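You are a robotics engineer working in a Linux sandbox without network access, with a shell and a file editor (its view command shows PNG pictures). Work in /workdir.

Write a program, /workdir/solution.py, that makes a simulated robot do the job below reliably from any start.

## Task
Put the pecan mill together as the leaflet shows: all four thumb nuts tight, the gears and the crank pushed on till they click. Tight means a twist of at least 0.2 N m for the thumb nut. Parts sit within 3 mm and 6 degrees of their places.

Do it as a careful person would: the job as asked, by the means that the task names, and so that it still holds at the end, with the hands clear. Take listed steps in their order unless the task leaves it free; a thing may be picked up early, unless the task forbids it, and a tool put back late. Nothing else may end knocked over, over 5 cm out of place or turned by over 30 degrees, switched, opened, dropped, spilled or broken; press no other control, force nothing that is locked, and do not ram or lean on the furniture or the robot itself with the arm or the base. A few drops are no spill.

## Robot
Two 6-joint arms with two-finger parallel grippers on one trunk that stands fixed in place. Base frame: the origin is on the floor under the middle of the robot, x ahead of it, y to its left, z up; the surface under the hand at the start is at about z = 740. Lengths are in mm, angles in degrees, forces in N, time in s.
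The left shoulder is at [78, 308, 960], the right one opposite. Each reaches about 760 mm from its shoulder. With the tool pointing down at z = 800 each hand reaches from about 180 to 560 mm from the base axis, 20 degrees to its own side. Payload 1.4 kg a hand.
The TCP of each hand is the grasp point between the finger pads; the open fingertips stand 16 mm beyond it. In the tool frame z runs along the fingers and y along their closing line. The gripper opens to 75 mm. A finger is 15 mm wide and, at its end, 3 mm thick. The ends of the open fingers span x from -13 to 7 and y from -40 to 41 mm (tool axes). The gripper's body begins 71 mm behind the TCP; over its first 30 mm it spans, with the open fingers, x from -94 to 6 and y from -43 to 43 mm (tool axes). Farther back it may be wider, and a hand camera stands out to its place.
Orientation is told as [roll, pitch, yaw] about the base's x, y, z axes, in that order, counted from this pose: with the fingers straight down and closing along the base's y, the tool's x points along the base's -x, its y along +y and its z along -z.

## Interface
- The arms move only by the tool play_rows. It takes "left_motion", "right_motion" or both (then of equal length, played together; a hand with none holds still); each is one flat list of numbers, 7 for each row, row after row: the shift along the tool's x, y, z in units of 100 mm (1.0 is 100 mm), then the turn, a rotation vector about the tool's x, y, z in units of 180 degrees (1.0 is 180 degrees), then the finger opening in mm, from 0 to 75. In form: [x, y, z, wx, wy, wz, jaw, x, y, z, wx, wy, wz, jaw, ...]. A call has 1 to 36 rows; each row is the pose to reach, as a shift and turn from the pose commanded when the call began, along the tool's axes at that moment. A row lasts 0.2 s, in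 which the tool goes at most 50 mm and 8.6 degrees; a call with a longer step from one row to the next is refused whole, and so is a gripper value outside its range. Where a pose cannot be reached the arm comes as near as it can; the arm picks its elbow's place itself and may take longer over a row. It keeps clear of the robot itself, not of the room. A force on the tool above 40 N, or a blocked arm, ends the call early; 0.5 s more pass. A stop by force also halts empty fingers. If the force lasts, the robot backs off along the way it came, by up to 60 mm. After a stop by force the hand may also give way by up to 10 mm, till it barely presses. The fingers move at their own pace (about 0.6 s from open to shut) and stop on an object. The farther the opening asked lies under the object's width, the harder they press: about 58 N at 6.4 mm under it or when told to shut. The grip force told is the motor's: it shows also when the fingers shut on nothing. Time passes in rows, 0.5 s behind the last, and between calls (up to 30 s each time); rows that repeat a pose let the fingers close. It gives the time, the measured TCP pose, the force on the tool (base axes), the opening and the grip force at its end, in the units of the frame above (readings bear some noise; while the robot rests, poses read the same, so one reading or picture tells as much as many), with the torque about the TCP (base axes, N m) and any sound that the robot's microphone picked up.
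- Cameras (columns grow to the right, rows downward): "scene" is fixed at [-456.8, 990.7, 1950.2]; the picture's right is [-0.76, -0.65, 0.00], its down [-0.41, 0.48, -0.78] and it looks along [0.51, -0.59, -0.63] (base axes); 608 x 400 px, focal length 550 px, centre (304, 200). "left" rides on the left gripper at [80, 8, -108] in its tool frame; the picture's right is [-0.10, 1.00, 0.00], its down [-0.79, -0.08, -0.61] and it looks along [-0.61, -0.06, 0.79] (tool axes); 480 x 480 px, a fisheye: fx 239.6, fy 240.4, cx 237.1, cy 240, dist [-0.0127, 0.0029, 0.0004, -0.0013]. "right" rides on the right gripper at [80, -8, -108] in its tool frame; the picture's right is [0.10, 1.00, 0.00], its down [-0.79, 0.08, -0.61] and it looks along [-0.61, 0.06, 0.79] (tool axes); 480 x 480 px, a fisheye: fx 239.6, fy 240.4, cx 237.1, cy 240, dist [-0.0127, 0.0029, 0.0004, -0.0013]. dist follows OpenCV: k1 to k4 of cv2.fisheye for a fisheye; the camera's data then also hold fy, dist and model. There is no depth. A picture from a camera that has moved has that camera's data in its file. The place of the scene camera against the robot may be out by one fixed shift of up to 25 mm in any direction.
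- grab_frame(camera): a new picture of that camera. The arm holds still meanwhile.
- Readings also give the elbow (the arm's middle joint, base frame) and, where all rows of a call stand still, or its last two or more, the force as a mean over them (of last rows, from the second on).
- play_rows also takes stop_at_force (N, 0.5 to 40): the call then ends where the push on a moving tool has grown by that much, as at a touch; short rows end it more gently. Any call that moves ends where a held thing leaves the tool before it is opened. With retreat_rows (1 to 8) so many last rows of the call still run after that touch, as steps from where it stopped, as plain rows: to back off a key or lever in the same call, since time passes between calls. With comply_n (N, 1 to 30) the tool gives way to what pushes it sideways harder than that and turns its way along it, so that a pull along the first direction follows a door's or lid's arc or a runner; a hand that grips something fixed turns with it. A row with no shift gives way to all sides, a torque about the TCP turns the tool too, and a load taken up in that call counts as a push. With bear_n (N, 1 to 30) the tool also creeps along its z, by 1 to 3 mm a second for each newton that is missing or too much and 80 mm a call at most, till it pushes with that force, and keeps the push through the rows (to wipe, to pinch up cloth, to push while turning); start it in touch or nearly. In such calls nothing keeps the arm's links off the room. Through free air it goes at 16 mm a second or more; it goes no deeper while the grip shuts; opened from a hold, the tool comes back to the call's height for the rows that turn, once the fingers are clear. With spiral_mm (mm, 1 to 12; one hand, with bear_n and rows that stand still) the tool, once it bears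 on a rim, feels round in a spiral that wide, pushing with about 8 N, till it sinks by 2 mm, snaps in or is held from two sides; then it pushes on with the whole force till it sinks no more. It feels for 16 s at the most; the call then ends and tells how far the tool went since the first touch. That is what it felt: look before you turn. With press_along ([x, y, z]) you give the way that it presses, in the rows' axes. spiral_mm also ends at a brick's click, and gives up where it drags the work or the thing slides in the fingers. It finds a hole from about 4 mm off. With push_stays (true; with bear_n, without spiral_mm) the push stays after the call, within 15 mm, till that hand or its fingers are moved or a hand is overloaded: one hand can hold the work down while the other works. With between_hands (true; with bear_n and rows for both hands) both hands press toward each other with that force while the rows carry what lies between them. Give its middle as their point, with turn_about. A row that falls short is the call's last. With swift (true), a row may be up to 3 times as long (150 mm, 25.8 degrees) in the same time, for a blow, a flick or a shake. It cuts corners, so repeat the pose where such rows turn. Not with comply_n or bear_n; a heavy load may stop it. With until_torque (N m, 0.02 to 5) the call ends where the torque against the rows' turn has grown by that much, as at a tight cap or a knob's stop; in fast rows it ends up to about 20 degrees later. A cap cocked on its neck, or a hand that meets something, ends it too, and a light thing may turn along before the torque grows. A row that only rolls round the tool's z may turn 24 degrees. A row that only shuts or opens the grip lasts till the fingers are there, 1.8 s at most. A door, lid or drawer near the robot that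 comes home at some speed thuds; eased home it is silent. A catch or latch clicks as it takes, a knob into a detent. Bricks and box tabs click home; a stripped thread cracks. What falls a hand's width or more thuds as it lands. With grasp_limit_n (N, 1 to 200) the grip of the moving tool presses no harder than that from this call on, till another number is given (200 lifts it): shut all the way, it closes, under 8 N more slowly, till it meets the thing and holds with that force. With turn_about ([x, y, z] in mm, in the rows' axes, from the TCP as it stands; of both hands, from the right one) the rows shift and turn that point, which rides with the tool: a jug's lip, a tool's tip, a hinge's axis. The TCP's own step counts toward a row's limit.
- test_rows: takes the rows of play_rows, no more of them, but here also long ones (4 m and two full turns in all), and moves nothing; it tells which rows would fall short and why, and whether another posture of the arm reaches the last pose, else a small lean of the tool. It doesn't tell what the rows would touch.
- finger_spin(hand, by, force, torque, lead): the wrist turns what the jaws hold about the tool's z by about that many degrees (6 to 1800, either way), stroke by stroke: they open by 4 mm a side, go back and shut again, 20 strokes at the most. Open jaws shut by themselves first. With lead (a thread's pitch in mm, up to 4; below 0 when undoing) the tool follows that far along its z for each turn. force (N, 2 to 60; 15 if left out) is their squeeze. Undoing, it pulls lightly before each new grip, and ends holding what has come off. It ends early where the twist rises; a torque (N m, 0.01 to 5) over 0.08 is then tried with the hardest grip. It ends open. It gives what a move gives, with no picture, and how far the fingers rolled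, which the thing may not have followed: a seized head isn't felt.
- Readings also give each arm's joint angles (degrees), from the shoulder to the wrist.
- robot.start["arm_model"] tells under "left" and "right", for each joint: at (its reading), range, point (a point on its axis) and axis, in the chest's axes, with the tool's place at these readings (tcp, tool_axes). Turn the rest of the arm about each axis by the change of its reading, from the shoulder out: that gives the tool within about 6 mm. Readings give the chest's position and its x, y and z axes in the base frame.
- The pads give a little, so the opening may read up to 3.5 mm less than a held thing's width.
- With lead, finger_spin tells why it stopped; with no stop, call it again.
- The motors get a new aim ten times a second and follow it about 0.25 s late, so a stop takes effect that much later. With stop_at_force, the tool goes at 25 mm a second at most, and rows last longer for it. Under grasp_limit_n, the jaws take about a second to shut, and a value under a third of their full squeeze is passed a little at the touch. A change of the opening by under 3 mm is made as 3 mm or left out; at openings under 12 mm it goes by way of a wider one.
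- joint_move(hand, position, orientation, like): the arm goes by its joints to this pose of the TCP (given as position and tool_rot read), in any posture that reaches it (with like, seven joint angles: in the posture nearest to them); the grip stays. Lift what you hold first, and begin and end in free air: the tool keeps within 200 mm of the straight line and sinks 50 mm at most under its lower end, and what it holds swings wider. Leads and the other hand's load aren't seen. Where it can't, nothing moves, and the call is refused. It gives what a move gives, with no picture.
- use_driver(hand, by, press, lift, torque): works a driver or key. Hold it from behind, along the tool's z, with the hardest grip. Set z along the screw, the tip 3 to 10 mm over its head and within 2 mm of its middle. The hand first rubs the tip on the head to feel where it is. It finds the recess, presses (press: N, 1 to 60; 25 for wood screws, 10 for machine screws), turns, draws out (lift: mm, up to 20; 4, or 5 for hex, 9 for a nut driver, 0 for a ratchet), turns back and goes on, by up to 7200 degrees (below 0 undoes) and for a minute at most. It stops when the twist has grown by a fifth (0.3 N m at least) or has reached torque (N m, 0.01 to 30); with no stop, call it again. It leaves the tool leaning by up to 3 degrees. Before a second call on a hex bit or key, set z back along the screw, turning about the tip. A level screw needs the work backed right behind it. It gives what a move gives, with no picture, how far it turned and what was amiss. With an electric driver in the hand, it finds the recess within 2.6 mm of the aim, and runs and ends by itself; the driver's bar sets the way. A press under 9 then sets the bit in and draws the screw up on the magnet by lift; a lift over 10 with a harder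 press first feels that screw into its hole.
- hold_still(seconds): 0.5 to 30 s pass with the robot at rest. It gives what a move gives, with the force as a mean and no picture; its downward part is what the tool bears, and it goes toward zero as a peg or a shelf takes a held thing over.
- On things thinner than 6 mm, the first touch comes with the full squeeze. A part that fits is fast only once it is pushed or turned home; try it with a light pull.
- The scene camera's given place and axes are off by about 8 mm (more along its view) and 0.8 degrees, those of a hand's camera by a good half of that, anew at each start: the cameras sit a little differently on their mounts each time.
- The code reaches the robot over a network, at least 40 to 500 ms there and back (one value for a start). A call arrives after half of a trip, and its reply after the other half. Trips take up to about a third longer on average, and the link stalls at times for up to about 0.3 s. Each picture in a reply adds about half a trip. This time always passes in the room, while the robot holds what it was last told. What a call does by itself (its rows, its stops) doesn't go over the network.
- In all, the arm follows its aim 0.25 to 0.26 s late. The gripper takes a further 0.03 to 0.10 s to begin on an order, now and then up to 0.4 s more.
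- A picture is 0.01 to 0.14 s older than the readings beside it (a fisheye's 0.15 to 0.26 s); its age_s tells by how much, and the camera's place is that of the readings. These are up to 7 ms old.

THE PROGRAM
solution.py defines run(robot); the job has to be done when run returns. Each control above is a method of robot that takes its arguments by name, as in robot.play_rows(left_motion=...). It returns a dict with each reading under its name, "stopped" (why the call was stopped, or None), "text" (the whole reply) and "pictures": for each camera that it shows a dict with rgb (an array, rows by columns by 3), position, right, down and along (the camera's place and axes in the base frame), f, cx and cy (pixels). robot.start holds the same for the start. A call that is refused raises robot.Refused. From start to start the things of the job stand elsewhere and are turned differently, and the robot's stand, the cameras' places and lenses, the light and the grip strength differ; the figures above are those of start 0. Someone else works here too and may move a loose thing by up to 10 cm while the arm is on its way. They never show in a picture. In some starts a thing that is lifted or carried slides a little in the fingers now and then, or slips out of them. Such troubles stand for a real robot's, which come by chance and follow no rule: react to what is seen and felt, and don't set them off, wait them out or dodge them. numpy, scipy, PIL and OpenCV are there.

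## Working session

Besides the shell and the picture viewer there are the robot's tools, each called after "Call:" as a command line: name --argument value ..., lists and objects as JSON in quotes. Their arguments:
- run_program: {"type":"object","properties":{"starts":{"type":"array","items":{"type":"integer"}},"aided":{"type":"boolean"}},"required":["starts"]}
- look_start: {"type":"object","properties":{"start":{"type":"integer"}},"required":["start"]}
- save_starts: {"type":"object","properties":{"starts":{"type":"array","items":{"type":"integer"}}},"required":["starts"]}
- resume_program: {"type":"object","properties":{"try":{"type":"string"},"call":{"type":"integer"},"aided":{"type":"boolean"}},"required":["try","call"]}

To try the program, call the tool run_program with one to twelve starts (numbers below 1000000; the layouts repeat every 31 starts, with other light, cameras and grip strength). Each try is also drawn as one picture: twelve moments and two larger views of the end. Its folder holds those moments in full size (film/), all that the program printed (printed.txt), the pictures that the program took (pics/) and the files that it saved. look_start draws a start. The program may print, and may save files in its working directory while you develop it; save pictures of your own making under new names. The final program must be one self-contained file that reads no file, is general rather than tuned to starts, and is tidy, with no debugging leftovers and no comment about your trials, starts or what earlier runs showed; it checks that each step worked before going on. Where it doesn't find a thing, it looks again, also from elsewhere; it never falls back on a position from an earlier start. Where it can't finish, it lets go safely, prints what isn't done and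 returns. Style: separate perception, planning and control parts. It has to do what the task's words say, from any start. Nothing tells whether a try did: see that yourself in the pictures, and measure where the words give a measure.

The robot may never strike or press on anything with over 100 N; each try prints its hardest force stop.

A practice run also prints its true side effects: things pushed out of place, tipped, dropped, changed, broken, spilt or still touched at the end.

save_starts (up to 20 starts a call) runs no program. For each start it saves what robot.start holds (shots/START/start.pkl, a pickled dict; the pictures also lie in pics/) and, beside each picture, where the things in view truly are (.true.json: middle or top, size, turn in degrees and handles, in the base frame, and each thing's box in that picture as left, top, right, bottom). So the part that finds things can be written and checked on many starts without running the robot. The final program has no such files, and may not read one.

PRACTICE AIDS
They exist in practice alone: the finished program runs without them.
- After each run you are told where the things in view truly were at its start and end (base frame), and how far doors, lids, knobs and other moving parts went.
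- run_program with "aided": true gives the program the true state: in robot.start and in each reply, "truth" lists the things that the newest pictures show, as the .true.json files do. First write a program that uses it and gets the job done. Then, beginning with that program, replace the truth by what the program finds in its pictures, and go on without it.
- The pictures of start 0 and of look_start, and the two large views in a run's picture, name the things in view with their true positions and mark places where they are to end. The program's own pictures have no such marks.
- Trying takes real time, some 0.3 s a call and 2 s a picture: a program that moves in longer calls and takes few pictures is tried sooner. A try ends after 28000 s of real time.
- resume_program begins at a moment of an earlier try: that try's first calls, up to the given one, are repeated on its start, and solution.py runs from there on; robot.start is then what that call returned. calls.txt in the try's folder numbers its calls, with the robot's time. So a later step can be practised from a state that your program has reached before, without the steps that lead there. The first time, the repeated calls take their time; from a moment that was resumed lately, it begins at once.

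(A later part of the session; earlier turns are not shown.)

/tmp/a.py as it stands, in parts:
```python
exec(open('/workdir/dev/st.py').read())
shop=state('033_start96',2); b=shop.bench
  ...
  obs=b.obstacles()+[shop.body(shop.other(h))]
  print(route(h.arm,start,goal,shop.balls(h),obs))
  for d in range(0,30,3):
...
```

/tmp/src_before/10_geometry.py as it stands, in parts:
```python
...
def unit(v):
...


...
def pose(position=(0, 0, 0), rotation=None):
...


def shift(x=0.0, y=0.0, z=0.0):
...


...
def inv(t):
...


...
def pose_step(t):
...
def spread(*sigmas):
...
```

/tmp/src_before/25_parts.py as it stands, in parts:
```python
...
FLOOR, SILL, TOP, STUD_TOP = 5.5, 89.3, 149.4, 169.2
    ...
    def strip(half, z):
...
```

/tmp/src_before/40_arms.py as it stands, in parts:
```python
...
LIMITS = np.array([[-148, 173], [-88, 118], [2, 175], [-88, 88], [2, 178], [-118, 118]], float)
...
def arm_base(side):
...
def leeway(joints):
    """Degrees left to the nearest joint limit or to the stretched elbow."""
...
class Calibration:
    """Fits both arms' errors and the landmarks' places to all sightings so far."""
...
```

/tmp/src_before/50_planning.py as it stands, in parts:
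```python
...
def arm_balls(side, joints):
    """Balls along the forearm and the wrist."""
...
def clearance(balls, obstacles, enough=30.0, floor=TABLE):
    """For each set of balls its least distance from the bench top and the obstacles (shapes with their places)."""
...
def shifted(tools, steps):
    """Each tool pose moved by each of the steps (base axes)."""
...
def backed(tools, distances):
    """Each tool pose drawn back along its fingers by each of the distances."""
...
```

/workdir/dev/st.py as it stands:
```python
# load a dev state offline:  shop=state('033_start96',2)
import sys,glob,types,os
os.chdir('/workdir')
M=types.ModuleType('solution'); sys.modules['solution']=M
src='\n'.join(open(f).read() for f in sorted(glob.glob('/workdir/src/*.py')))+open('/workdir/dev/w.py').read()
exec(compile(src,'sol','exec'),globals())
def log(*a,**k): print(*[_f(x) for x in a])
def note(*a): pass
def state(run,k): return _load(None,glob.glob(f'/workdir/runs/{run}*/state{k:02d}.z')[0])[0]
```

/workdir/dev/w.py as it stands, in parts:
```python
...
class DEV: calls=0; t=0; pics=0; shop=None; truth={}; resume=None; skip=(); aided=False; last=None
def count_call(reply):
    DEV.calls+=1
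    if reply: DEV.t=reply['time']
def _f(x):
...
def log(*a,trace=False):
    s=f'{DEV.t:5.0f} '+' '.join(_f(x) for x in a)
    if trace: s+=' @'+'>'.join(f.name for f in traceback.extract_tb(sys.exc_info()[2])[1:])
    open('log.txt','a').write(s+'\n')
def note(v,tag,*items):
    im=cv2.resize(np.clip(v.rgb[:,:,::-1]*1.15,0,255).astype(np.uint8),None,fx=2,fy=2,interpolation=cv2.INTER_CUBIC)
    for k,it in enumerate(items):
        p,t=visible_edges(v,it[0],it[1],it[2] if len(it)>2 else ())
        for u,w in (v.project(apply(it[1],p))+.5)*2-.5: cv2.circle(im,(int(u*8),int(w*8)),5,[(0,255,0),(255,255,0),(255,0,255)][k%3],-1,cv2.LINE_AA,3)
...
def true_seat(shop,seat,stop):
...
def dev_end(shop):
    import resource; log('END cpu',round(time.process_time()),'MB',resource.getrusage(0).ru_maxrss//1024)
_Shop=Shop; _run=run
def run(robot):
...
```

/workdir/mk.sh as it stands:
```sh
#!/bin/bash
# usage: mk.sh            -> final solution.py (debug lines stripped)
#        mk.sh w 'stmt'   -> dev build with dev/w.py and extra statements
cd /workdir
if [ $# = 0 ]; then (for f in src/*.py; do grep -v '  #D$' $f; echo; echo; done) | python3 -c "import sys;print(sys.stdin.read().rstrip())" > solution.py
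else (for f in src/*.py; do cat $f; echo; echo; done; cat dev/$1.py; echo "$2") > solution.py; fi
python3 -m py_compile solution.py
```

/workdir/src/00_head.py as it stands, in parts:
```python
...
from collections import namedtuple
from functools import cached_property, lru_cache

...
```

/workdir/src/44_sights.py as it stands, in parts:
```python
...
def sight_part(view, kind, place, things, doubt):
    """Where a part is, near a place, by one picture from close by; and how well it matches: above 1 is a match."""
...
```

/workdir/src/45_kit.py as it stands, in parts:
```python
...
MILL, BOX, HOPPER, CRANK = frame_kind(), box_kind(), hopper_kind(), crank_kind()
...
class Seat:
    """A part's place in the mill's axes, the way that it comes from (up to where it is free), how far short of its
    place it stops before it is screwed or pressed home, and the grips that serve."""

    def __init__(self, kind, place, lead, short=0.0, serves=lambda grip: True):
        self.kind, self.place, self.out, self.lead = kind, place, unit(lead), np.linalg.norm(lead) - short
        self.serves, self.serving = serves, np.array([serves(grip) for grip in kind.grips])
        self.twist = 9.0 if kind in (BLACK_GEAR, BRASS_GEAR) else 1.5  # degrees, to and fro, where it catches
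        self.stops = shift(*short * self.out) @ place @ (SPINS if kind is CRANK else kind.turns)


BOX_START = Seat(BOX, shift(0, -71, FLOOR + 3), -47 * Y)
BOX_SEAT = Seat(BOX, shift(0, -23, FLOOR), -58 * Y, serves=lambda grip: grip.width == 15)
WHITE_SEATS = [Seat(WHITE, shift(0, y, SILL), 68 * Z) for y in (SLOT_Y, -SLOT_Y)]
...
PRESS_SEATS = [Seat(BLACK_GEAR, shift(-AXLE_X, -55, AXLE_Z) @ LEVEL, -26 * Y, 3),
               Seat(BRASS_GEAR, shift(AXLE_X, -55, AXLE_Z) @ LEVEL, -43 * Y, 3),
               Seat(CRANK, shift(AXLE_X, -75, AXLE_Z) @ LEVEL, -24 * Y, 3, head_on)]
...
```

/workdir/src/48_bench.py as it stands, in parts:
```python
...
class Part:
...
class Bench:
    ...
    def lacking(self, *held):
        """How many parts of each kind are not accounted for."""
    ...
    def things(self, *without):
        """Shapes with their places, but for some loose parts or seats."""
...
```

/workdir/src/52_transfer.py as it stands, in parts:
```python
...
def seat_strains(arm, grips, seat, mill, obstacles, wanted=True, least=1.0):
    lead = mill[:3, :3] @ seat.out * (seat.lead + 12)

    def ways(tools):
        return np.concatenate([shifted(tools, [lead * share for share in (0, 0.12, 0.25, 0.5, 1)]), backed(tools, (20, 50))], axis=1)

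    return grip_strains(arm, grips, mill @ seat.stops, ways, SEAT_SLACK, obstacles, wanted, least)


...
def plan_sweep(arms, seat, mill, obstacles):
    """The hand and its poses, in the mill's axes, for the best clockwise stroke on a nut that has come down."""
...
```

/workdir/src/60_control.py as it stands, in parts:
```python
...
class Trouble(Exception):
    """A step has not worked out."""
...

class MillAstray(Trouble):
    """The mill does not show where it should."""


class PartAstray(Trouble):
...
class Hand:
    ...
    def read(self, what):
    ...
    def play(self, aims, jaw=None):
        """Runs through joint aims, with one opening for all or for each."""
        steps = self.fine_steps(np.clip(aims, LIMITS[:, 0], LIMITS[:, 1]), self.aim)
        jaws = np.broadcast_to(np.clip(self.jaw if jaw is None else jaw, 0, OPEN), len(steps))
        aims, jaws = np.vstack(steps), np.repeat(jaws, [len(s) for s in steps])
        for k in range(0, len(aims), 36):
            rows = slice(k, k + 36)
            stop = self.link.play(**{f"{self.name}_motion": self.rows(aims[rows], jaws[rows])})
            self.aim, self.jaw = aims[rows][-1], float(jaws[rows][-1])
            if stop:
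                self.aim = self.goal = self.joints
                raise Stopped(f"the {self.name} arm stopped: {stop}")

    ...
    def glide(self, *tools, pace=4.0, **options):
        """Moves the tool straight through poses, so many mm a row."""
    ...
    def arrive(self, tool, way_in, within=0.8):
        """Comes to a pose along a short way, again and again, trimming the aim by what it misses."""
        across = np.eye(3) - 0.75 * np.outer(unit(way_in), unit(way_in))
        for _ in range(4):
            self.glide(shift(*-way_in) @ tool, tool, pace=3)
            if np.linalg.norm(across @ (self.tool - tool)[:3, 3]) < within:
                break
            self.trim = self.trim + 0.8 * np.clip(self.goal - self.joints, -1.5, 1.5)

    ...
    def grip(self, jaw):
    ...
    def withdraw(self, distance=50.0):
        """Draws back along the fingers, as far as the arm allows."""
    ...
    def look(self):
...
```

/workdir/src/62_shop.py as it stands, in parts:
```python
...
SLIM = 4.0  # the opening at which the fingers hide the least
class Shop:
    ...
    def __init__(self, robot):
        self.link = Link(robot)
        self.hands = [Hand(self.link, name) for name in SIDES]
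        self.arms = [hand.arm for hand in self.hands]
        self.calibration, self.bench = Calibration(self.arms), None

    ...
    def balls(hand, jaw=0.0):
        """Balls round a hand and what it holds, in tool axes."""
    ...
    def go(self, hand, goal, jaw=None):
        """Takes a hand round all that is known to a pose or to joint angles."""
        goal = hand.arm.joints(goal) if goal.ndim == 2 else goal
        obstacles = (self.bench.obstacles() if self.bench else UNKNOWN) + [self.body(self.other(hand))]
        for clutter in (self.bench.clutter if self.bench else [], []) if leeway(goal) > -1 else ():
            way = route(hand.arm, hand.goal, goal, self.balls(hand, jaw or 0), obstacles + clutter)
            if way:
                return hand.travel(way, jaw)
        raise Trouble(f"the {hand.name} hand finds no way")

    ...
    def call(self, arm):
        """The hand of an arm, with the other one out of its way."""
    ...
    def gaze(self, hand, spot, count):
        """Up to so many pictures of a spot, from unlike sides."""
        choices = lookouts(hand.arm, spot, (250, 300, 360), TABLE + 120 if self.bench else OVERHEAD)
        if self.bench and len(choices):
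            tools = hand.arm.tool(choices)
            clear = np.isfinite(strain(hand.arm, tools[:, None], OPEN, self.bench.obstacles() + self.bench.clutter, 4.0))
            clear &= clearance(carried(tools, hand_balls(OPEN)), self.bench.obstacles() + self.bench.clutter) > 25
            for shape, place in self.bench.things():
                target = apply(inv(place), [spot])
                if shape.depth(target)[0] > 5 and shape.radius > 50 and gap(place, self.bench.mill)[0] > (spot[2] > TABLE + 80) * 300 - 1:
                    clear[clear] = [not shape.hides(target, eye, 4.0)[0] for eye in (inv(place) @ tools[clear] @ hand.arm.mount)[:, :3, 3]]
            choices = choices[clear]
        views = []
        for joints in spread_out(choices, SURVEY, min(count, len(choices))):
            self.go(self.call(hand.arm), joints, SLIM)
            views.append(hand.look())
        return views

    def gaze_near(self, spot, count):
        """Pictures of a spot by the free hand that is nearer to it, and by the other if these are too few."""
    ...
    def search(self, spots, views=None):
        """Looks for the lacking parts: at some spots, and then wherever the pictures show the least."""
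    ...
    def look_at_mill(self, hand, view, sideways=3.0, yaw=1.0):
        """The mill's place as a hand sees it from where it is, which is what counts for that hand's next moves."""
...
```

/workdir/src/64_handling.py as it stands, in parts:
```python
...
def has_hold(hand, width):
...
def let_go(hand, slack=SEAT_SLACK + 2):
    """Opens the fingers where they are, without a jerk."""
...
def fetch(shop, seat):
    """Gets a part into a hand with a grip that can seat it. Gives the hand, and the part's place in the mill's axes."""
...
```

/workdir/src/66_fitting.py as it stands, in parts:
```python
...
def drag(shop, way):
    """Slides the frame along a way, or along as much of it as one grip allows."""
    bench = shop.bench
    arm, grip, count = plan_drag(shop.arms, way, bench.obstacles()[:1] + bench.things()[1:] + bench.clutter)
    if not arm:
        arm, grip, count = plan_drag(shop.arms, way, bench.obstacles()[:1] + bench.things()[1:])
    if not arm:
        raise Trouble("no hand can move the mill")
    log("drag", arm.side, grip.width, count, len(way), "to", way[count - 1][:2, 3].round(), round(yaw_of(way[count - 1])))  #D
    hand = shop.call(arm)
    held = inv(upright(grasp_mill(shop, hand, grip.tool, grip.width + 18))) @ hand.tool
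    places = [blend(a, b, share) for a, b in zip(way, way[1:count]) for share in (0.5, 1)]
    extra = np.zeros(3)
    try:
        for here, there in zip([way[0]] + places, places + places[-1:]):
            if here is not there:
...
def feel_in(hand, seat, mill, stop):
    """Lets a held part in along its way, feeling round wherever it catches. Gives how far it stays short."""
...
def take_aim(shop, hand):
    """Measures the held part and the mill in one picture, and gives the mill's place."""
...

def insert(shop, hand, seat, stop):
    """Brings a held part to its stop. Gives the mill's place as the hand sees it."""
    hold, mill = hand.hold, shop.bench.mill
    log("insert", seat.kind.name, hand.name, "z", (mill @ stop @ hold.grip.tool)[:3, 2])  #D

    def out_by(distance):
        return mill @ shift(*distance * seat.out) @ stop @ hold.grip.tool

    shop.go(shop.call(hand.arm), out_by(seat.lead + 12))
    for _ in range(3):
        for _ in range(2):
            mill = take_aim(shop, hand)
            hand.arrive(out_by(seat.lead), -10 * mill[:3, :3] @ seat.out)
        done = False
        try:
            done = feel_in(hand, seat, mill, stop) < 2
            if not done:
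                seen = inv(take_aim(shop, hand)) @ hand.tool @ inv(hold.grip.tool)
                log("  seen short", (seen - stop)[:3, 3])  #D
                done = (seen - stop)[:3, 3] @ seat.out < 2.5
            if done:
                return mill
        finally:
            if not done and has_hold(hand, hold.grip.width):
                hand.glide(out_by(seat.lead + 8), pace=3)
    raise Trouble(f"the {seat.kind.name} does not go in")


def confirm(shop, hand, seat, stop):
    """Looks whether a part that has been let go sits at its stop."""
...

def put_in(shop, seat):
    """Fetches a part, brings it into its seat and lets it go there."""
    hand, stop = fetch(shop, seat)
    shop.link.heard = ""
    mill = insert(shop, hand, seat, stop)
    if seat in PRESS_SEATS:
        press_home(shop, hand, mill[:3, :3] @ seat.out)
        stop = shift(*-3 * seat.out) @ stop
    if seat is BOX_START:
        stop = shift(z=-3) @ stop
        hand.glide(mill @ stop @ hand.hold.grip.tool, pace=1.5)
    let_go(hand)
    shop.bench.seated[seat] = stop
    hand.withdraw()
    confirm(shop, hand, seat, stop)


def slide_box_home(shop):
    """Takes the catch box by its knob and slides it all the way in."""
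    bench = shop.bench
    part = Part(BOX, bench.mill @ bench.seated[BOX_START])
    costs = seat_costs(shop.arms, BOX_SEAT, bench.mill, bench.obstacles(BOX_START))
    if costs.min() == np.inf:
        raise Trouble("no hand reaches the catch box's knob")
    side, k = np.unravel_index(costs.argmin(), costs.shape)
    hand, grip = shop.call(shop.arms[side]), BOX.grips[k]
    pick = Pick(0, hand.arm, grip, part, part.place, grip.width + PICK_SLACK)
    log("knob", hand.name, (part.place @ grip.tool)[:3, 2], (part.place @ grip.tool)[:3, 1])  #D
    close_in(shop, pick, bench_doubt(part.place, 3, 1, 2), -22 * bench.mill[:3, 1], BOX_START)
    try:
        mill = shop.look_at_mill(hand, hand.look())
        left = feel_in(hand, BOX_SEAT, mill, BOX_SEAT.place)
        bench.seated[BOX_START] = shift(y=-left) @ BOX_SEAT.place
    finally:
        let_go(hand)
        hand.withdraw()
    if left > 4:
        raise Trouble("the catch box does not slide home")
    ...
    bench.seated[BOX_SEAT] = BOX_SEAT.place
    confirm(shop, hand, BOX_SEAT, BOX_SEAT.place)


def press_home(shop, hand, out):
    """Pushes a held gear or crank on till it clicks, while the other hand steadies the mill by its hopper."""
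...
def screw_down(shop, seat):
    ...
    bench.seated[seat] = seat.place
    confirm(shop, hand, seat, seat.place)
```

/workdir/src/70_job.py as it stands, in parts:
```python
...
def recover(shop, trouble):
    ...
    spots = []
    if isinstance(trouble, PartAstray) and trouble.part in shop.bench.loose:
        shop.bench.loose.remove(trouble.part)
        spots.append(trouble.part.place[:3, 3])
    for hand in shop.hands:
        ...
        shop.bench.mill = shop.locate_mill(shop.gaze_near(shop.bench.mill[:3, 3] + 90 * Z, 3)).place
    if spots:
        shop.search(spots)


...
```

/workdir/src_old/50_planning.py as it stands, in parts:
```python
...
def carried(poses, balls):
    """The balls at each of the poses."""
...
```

```bash
cd /workdir; cat > dev/ed.py <<'E'
import glob
def ed(old,new,count=1):
    hits=[f for f in glob.glob('/workdir/src/*.py')+['/workdir/dev/w.py'] if old in open(f).read()]
    assert len(hits)==1,(old[:60],hits)
    s=open(hits[0]).read(); assert count==0 or s.count(old)==count,(old[:60],s.count(old))
    open(hits[0],'w').write(s.replace(old,new))
def fn(name,new,indent=''):
    """replace a whole def/class by name"""
    import re
    pat=re.compile(r'^'+indent+r'(def|class) '+name+r'\b.*?(?=^\s*\n(?:\s*\n)*(?:'+(r' {0,%d}'%len(indent))+r')\S|\Z)',re.S|re.M)
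    hits=[f for f in glob.glob('/workdir/src/*.py') if pat.search(open(f).read())]
    assert len(hits)==1,(name,hits)
    s=open(hits[0]).read(); assert len(pat.findall(s))==1,name
    open(hits[0],'w').write(pat.sub(lambda m:new.strip('\n')+'\n' if new.strip() else '',s))
E
cat > /tmp/e.py <<'E'
import sys; sys.path.insert(0,'/workdir/dev')
from ed import *
fn('route','''
def route(arm, start, goal, balls, obstacles, chance):
    """Joint waypoints from start to goal that keep a hand's balls clear, or None."""
    def room(joints):
        tools = arm.tool(joints)
        return clearance(np.concatenate([carried(tools, balls), arm_balls(arm.side, joints)], axis=1), obstacles)

    def passable(way, wanted):
        steps = np.vstack([np.linspace(a, b, int(abs(b - a).max() / 2) + 2) for a, b in zip(way, way[1:])])
        needs = np.min([end + 1.5 * abs(steps - joints).max(axis=1) - 2 for end, joints in zip(ends, (start, goal))], axis=0)
        return np.all(room(steps) >= np.minimum(needs, wanted))

    def exits(end, wanted):
        tool = arm.tool(end)
        steps = [70 * Z, 150 * Z, 220 * Z, -70 * tool[:3, 2], 150 * Z - 70 * unit((tool[:3, 3] - arm_base(arm.side)) * (1, 1, 0))]
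        legs = [[end - lift * np.eye(6)[1]] for lift in (8, 18, 32)]
        legs += [arm.joints(shifted(tool[None], [step / 2, step])[0]) for step in steps]
        return [[end]] + [[end, *leg] for leg in legs
                          if leeway(np.array(leg)).min() > min(2, leeway(end)) and passable([end, *leg], wanted)]

    def detour(leg):
        joints = leg[-1] + chance.normal((0, -10, 0, 0, 0, 0), 14)
        return leg + [np.clip(joints, LIMITS[:, 0] + 3, LIMITS[:, 1] - 3)] * int(leeway(joints) > -10)

    ends = room(np.array([start, goal]))
    for wanted in (25, 12, 4):
        if passable([start, goal], wanted):
            return [goal]
        outs, ins = exits(start, wanted), exits(goal, wanted)
        pairs = [(out, in_) for out in outs for in_ in ins]
        pairs += [[detour(leg) for leg in pairs[k]] for k in chance.integers(len(pairs), size=80)]
        ways = [out + in_[::-1] for out, in_ in pairs]
        for way in sorted(ways, key=lambda way: np.linalg.norm(np.diff(way, axis=0), axis=1).sum()):
            if passable(way, wanted):
                return way[1:]
    return None
''')
ed("self.balls(hand, jaw or 0), obstacles + clutter)","self.balls(hand, jaw or 0), obstacles + clutter, self.chance)")
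ed("self.calibration, self.bench = Calibration(self.arms), None","self.calibration, self.bench, self.chance = Calibration(self.arms), None, np.random.default_rng(0)")
ed('''            self.go(self.call(hand.arm), joints, SLIM)
            views.append(hand.look())
        return views

    def gaze_near''','''            with suppress(Stopped, NoWay):
                self.go(self.call(hand.arm), joints, SLIM)
                views.append(hand.look())
        return views

    def gaze_near''')
ed('''        raise Trouble(f"the {hand.name} hand finds no way")''','''        raise NoWay(f"the {hand.name} hand finds no way")''')
ed('''class MillAstray(Trouble):''','''class NoWay(Trouble):
    """A hand cannot get to a pose."""


class MillAstray(Trouble):''')
ed("from functools import","from contextlib import suppress\nfrom functools import")
ed('''            if stop:
''','''            if stop:
                log("  STOP", self.name, "at", self.joints, "rows", aims[rows][0], aims[rows][-1], [l for l in self.link.reply["text"].splitlines() if "reach" in l or "stop" in l][:2])  #D
''')
ed("self.trim = self.trim + 0.8 * np.clip(self.goal - self.joints, -1.5, 1.5)","self.trim = np.clip(self.trim + 0.8 * (self.goal - self.joints), -1, 1)")
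ed('''    """A part's place in the mill's axes, the way that it comes from (up to where it is free), how far short of its
    place it stops before it is screwed or pressed home, and the grips that serve."""

    def __init__(self, kind, place, lead, short=0.0, serves=lambda grip: True):
''','''    """A part's place in the mill's axes, the way that it comes from (up to where it is free), how far short of its
    place it stops before it is screwed or pressed home, the grips that serve, and by how much it must come from above."""

    def __init__(self, kind, place, lead, short=0.0, serves=lambda grip: True, rise=0.0):
''')
ed('''        self.serves, self.serving =''','''        self.hover = (self.lead + 12) * self.out + rise * Z  # where the hand takes aim
        self.serves, self.serving =''')
ed('''BOX_START = Seat(BOX, shift(0, -71, FLOOR + 3), -47 * Y)
BOX_SEAT = Seat(BOX, shift(0, -23, FLOOR), -58 * Y,''','''BOX_START = Seat(BOX, shift(0, -69, 7.5), -49 * Y, rise=16)
BOX_SEAT = Seat(BOX, shift(0, -23, 8), -58 * Y,''')
ed('''    lead = mill[:3, :3] @ seat.out * (seat.lead + 12)

    def ways(tools):
        return np.concatenate([shifted(tools, [lead * share for share in (0, 0.12, 0.25, 0.5, 1)]), backed(tools, (20, 50))], axis=1)
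''','''    steps = np.vstack([np.outer((0, 0.15, 0.3, 0.65), seat.lead * seat.out), seat.hover]) @ mill[:3, :3].T

    def ways(tools):
        return np.concatenate([shifted(tools, steps), backed(tools, (20, 50))], axis=1)
''')
fn('insert','''
def insert(shop, hand, seat, stop):
    """Brings a held part to its stop. Gives the mill's place as the hand sees it."""
    hold, mill, mouth = hand.hold, shop.bench.mill, seat.lead * seat.out
    log("insert", seat.kind.name, hand.name, "z", (mill @ stop @ hold.grip.tool)[:3, 2])  #D

    def out_by(step):
        return mill @ shift(*step) @ stop @ hold.grip.tool

    shop.go(shop.call(hand.arm), out_by(seat.hover))
    for _ in range(3):
        mill = take_aim(shop, hand)
        hand.arrive(out_by(0.7 * mouth + 0.3 * seat.hover), 0.7 * mill[:3, :3] @ (mouth - seat.hover))
        mill = take_aim(shop, hand)
        hand.glide(out_by(0.2 * mouth + 0.8 * seat.hover), out_by(mouth), pace=3)
        done = False
        try:
            done = feel_in(hand, seat, mill, stop) < 2
            if not done:
                seen = inv(take_aim(shop, hand)) @ hand.tool @ inv(hold.grip.tool)
                log("  seen short", (seen - stop)[:3, 3])  #D
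                done = (seen - stop)[:3, 3] @ seat.out < 2.5
            if done:
                return mill
        finally:
            if not done and has_hold(hand, hold.grip.width):
                hand.glide(out_by(mouth), out_by(seat.hover), pace=3)
    raise Trouble(f"the {seat.kind.name} does not go in")
''')
fn('confirm','''
def confirm(shop, seat, hand=None):
    """Looks whether a part that has been let go sits in its seat: from where a hand is, and else from elsewhere."""
    bench = shop.bench
    stop = bench.seated[seat]

    def sits(view):
        mill = shop.look_at_mill(shop.hand(view.arm), view)
        seen, match = sight_part(view, seat.kind, mill @ stop, bench.things(seat), spread(2, 2, 3, 2, 2, 2))
        log("  confirm", seat.kind.name, round(match, 2), pose_step(inv(mill @ stop) @ seen), true_seat(shop, seat, stop))  #D
        return match > 0.3

    if not (hand and sits(hand.look()) or any(map(sits, shop.gaze_near((bench.mill @ stop)[:3, 3], 3)))):
        del bench.seated[seat]
        raise PartAstray(Part(seat.kind, bench.mill @ stop))
''')
fn('put_in','''
def put_in(shop, seat):
    """Fetches a part, brings it into its seat and lets it go there."""
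    if seat in shop.bench.seated:
        return confirm(shop, seat)
    hand, stop = fetch(shop, seat)
    shop.link.heard = ""
    mill = insert(shop, hand, seat, stop)
    if seat in PRESS_SEATS:
        press_home(shop, hand, mill[:3, :3] @ seat.out)
        stop = shift(*-3 * seat.out) @ stop
    let_go(hand)
    shop.bench.seated[seat] = stop
    hand.withdraw()
    confirm(shop, seat, hand)
''')
ed('''    bench = shop.bench
    part = Part(BOX, bench.mill @ bench.seated[BOX_START])''','''    bench = shop.bench
    if BOX_SEAT in bench.seated:
        return confirm(shop, BOX_SEAT)
    if BOX_START not in bench.seated:
        put_in(shop, BOX_START)
    part = Part(BOX, bench.mill @ bench.seated[BOX_START])''')
ed("confirm(shop, hand, BOX_SEAT, BOX_SEAT.place)","confirm(shop, BOX_SEAT, hand)")
ed("confirm(shop, hand, seat, seat.place)","confirm(shop, seat, hand)")
ed('''    bench = shop.bench
    sweep = plan_sweep(''','''    bench = shop.bench
    if seat not in bench.seated:
        put_in(shop, seat)
    sweep = plan_sweep(''')
ed('''    if isinstance(trouble, PartAstray) and trouble.part in shop.bench.loose:
        shop.bench.loose.remove(trouble.part)
        spots''','''    if isinstance(trouble, PartAstray):
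        shop.bench.loose = [part for part in shop.bench.loose if part is not trouble.part]
        spots''')
ed("    if spots:\n        shop.search(spots)","    if spots and shop.lacking():\n        shop.search(spots)")
ed('''    if reply: DEV.t=reply['time']''','''    if reply: DEV.t=reply['time']; DEV.t0=getattr(DEV,'t0',DEV.t)
    if reply and DEV.t-DEV.t0>getattr(DEV,'limit',2700): raise DevStop('time')''')
ed('''def count_call''','''class DevStop(BaseException): pass
def count_call''')
ed('''    open('log.txt','a').write(s+'\\n')''','''    open('log.txt','a').write(s+'\\n')
    if a[0]=='TROUBLE':
        DEV.troubles=getattr(DEV,'troubles',0)+1
        if DEV.troubles>getattr(DEV,'patience',9): raise DevStop('troubles')''')
ed('''    except Exception: log('CRASH\'''','''    except DevStop as e: log('DEVSTOP',e); print('DEVSTOP',e); dev_end(None)
    except Exception: log('CRASH\'''')
ed('''    _Shop''' if 0 else '''_Shop=Shop; _run=run''','''_print=print
def print(*a):
    if not str(a[0]).startswith('Trying'): _print(str(a[0])[:(160 if not str(a[0]).startswith(' ') else 700)])
_Shop=Shop; _run=run''')
E
python3 /tmp/e.py; sed -i 's/^def note(\*a): pass/def note(*a): pass\nprint=_print/' dev/st.py; sed -i 's/shop.balls(h),obs))/shop.balls(h),obs,np.random.default_rng(0)))/; /for d in range/,$d' /tmp/a.py; time python3 /tmp/a.py; grep -n "def detour" -B3 -A22 src/50_planning.py | tail -5; ./mk.sh w; rm -rf runs/033_start97/pics
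```

```text
[  2.4  39.4  88.4  48.7  81.7 -77.6] [ 39.   19.4 130.7  22.5  83.5 -51.2] 44.26845310289457
[array([ -4.6,  14.9,  70.3,  50.1,  71.4, -68.8]), array([ 39.4, -16.6, 121.4,  50.3,  82.3, -50.4]), array([ 39.8, -12.4, 125.5,  59.2,  83.5, -50.4]), array([ 39.3,   1.5, 131.3,  39.7,  83.5, -50.8]), array([ 39. ,  19.4, 130.7,  22.5,  83.5, -51.2])]
[  2.4  39.4  88.4  48.7  81.7 -77.6] [ 39.   17.1 129.7  25.9  83.5 -51.2] 45.29114084396193
[array([ -4.6,  14.9,  70.3,  50.1,  71.4, -68.8]), array([ 39.4, -17.1, 118.6,  53.6,  82.3, -50.4]), array([ 39.8, -12.8, 122.7,  62.5,  83.5, -50.4]), array([ 39.3,  -0.1, 129.3,  43.3,  83.5, -50.8]), array([ 39. ,  17.1, 129.7,  25.9,  83.5, -51.2])]
101-SURVEY = np.array([[-28, 11, 99, 71, 90, -28], [-21, 40, 57, 71, 89, 59], [14, 38, 60, 67, 91, -76],
102-                   [42, 32, 68, 68, 91, -28], [26, 39, 58, 68, 89, 66], [21, 7, 103, 70, 90, 21]], float)
103-PARK = np.array([-45, 0, 105, 70, 90, -15], float)
104-OVERHEAD = 955.0
105-
real	0m2.684s
user	0m3.555s
sys	0m0.235s
```

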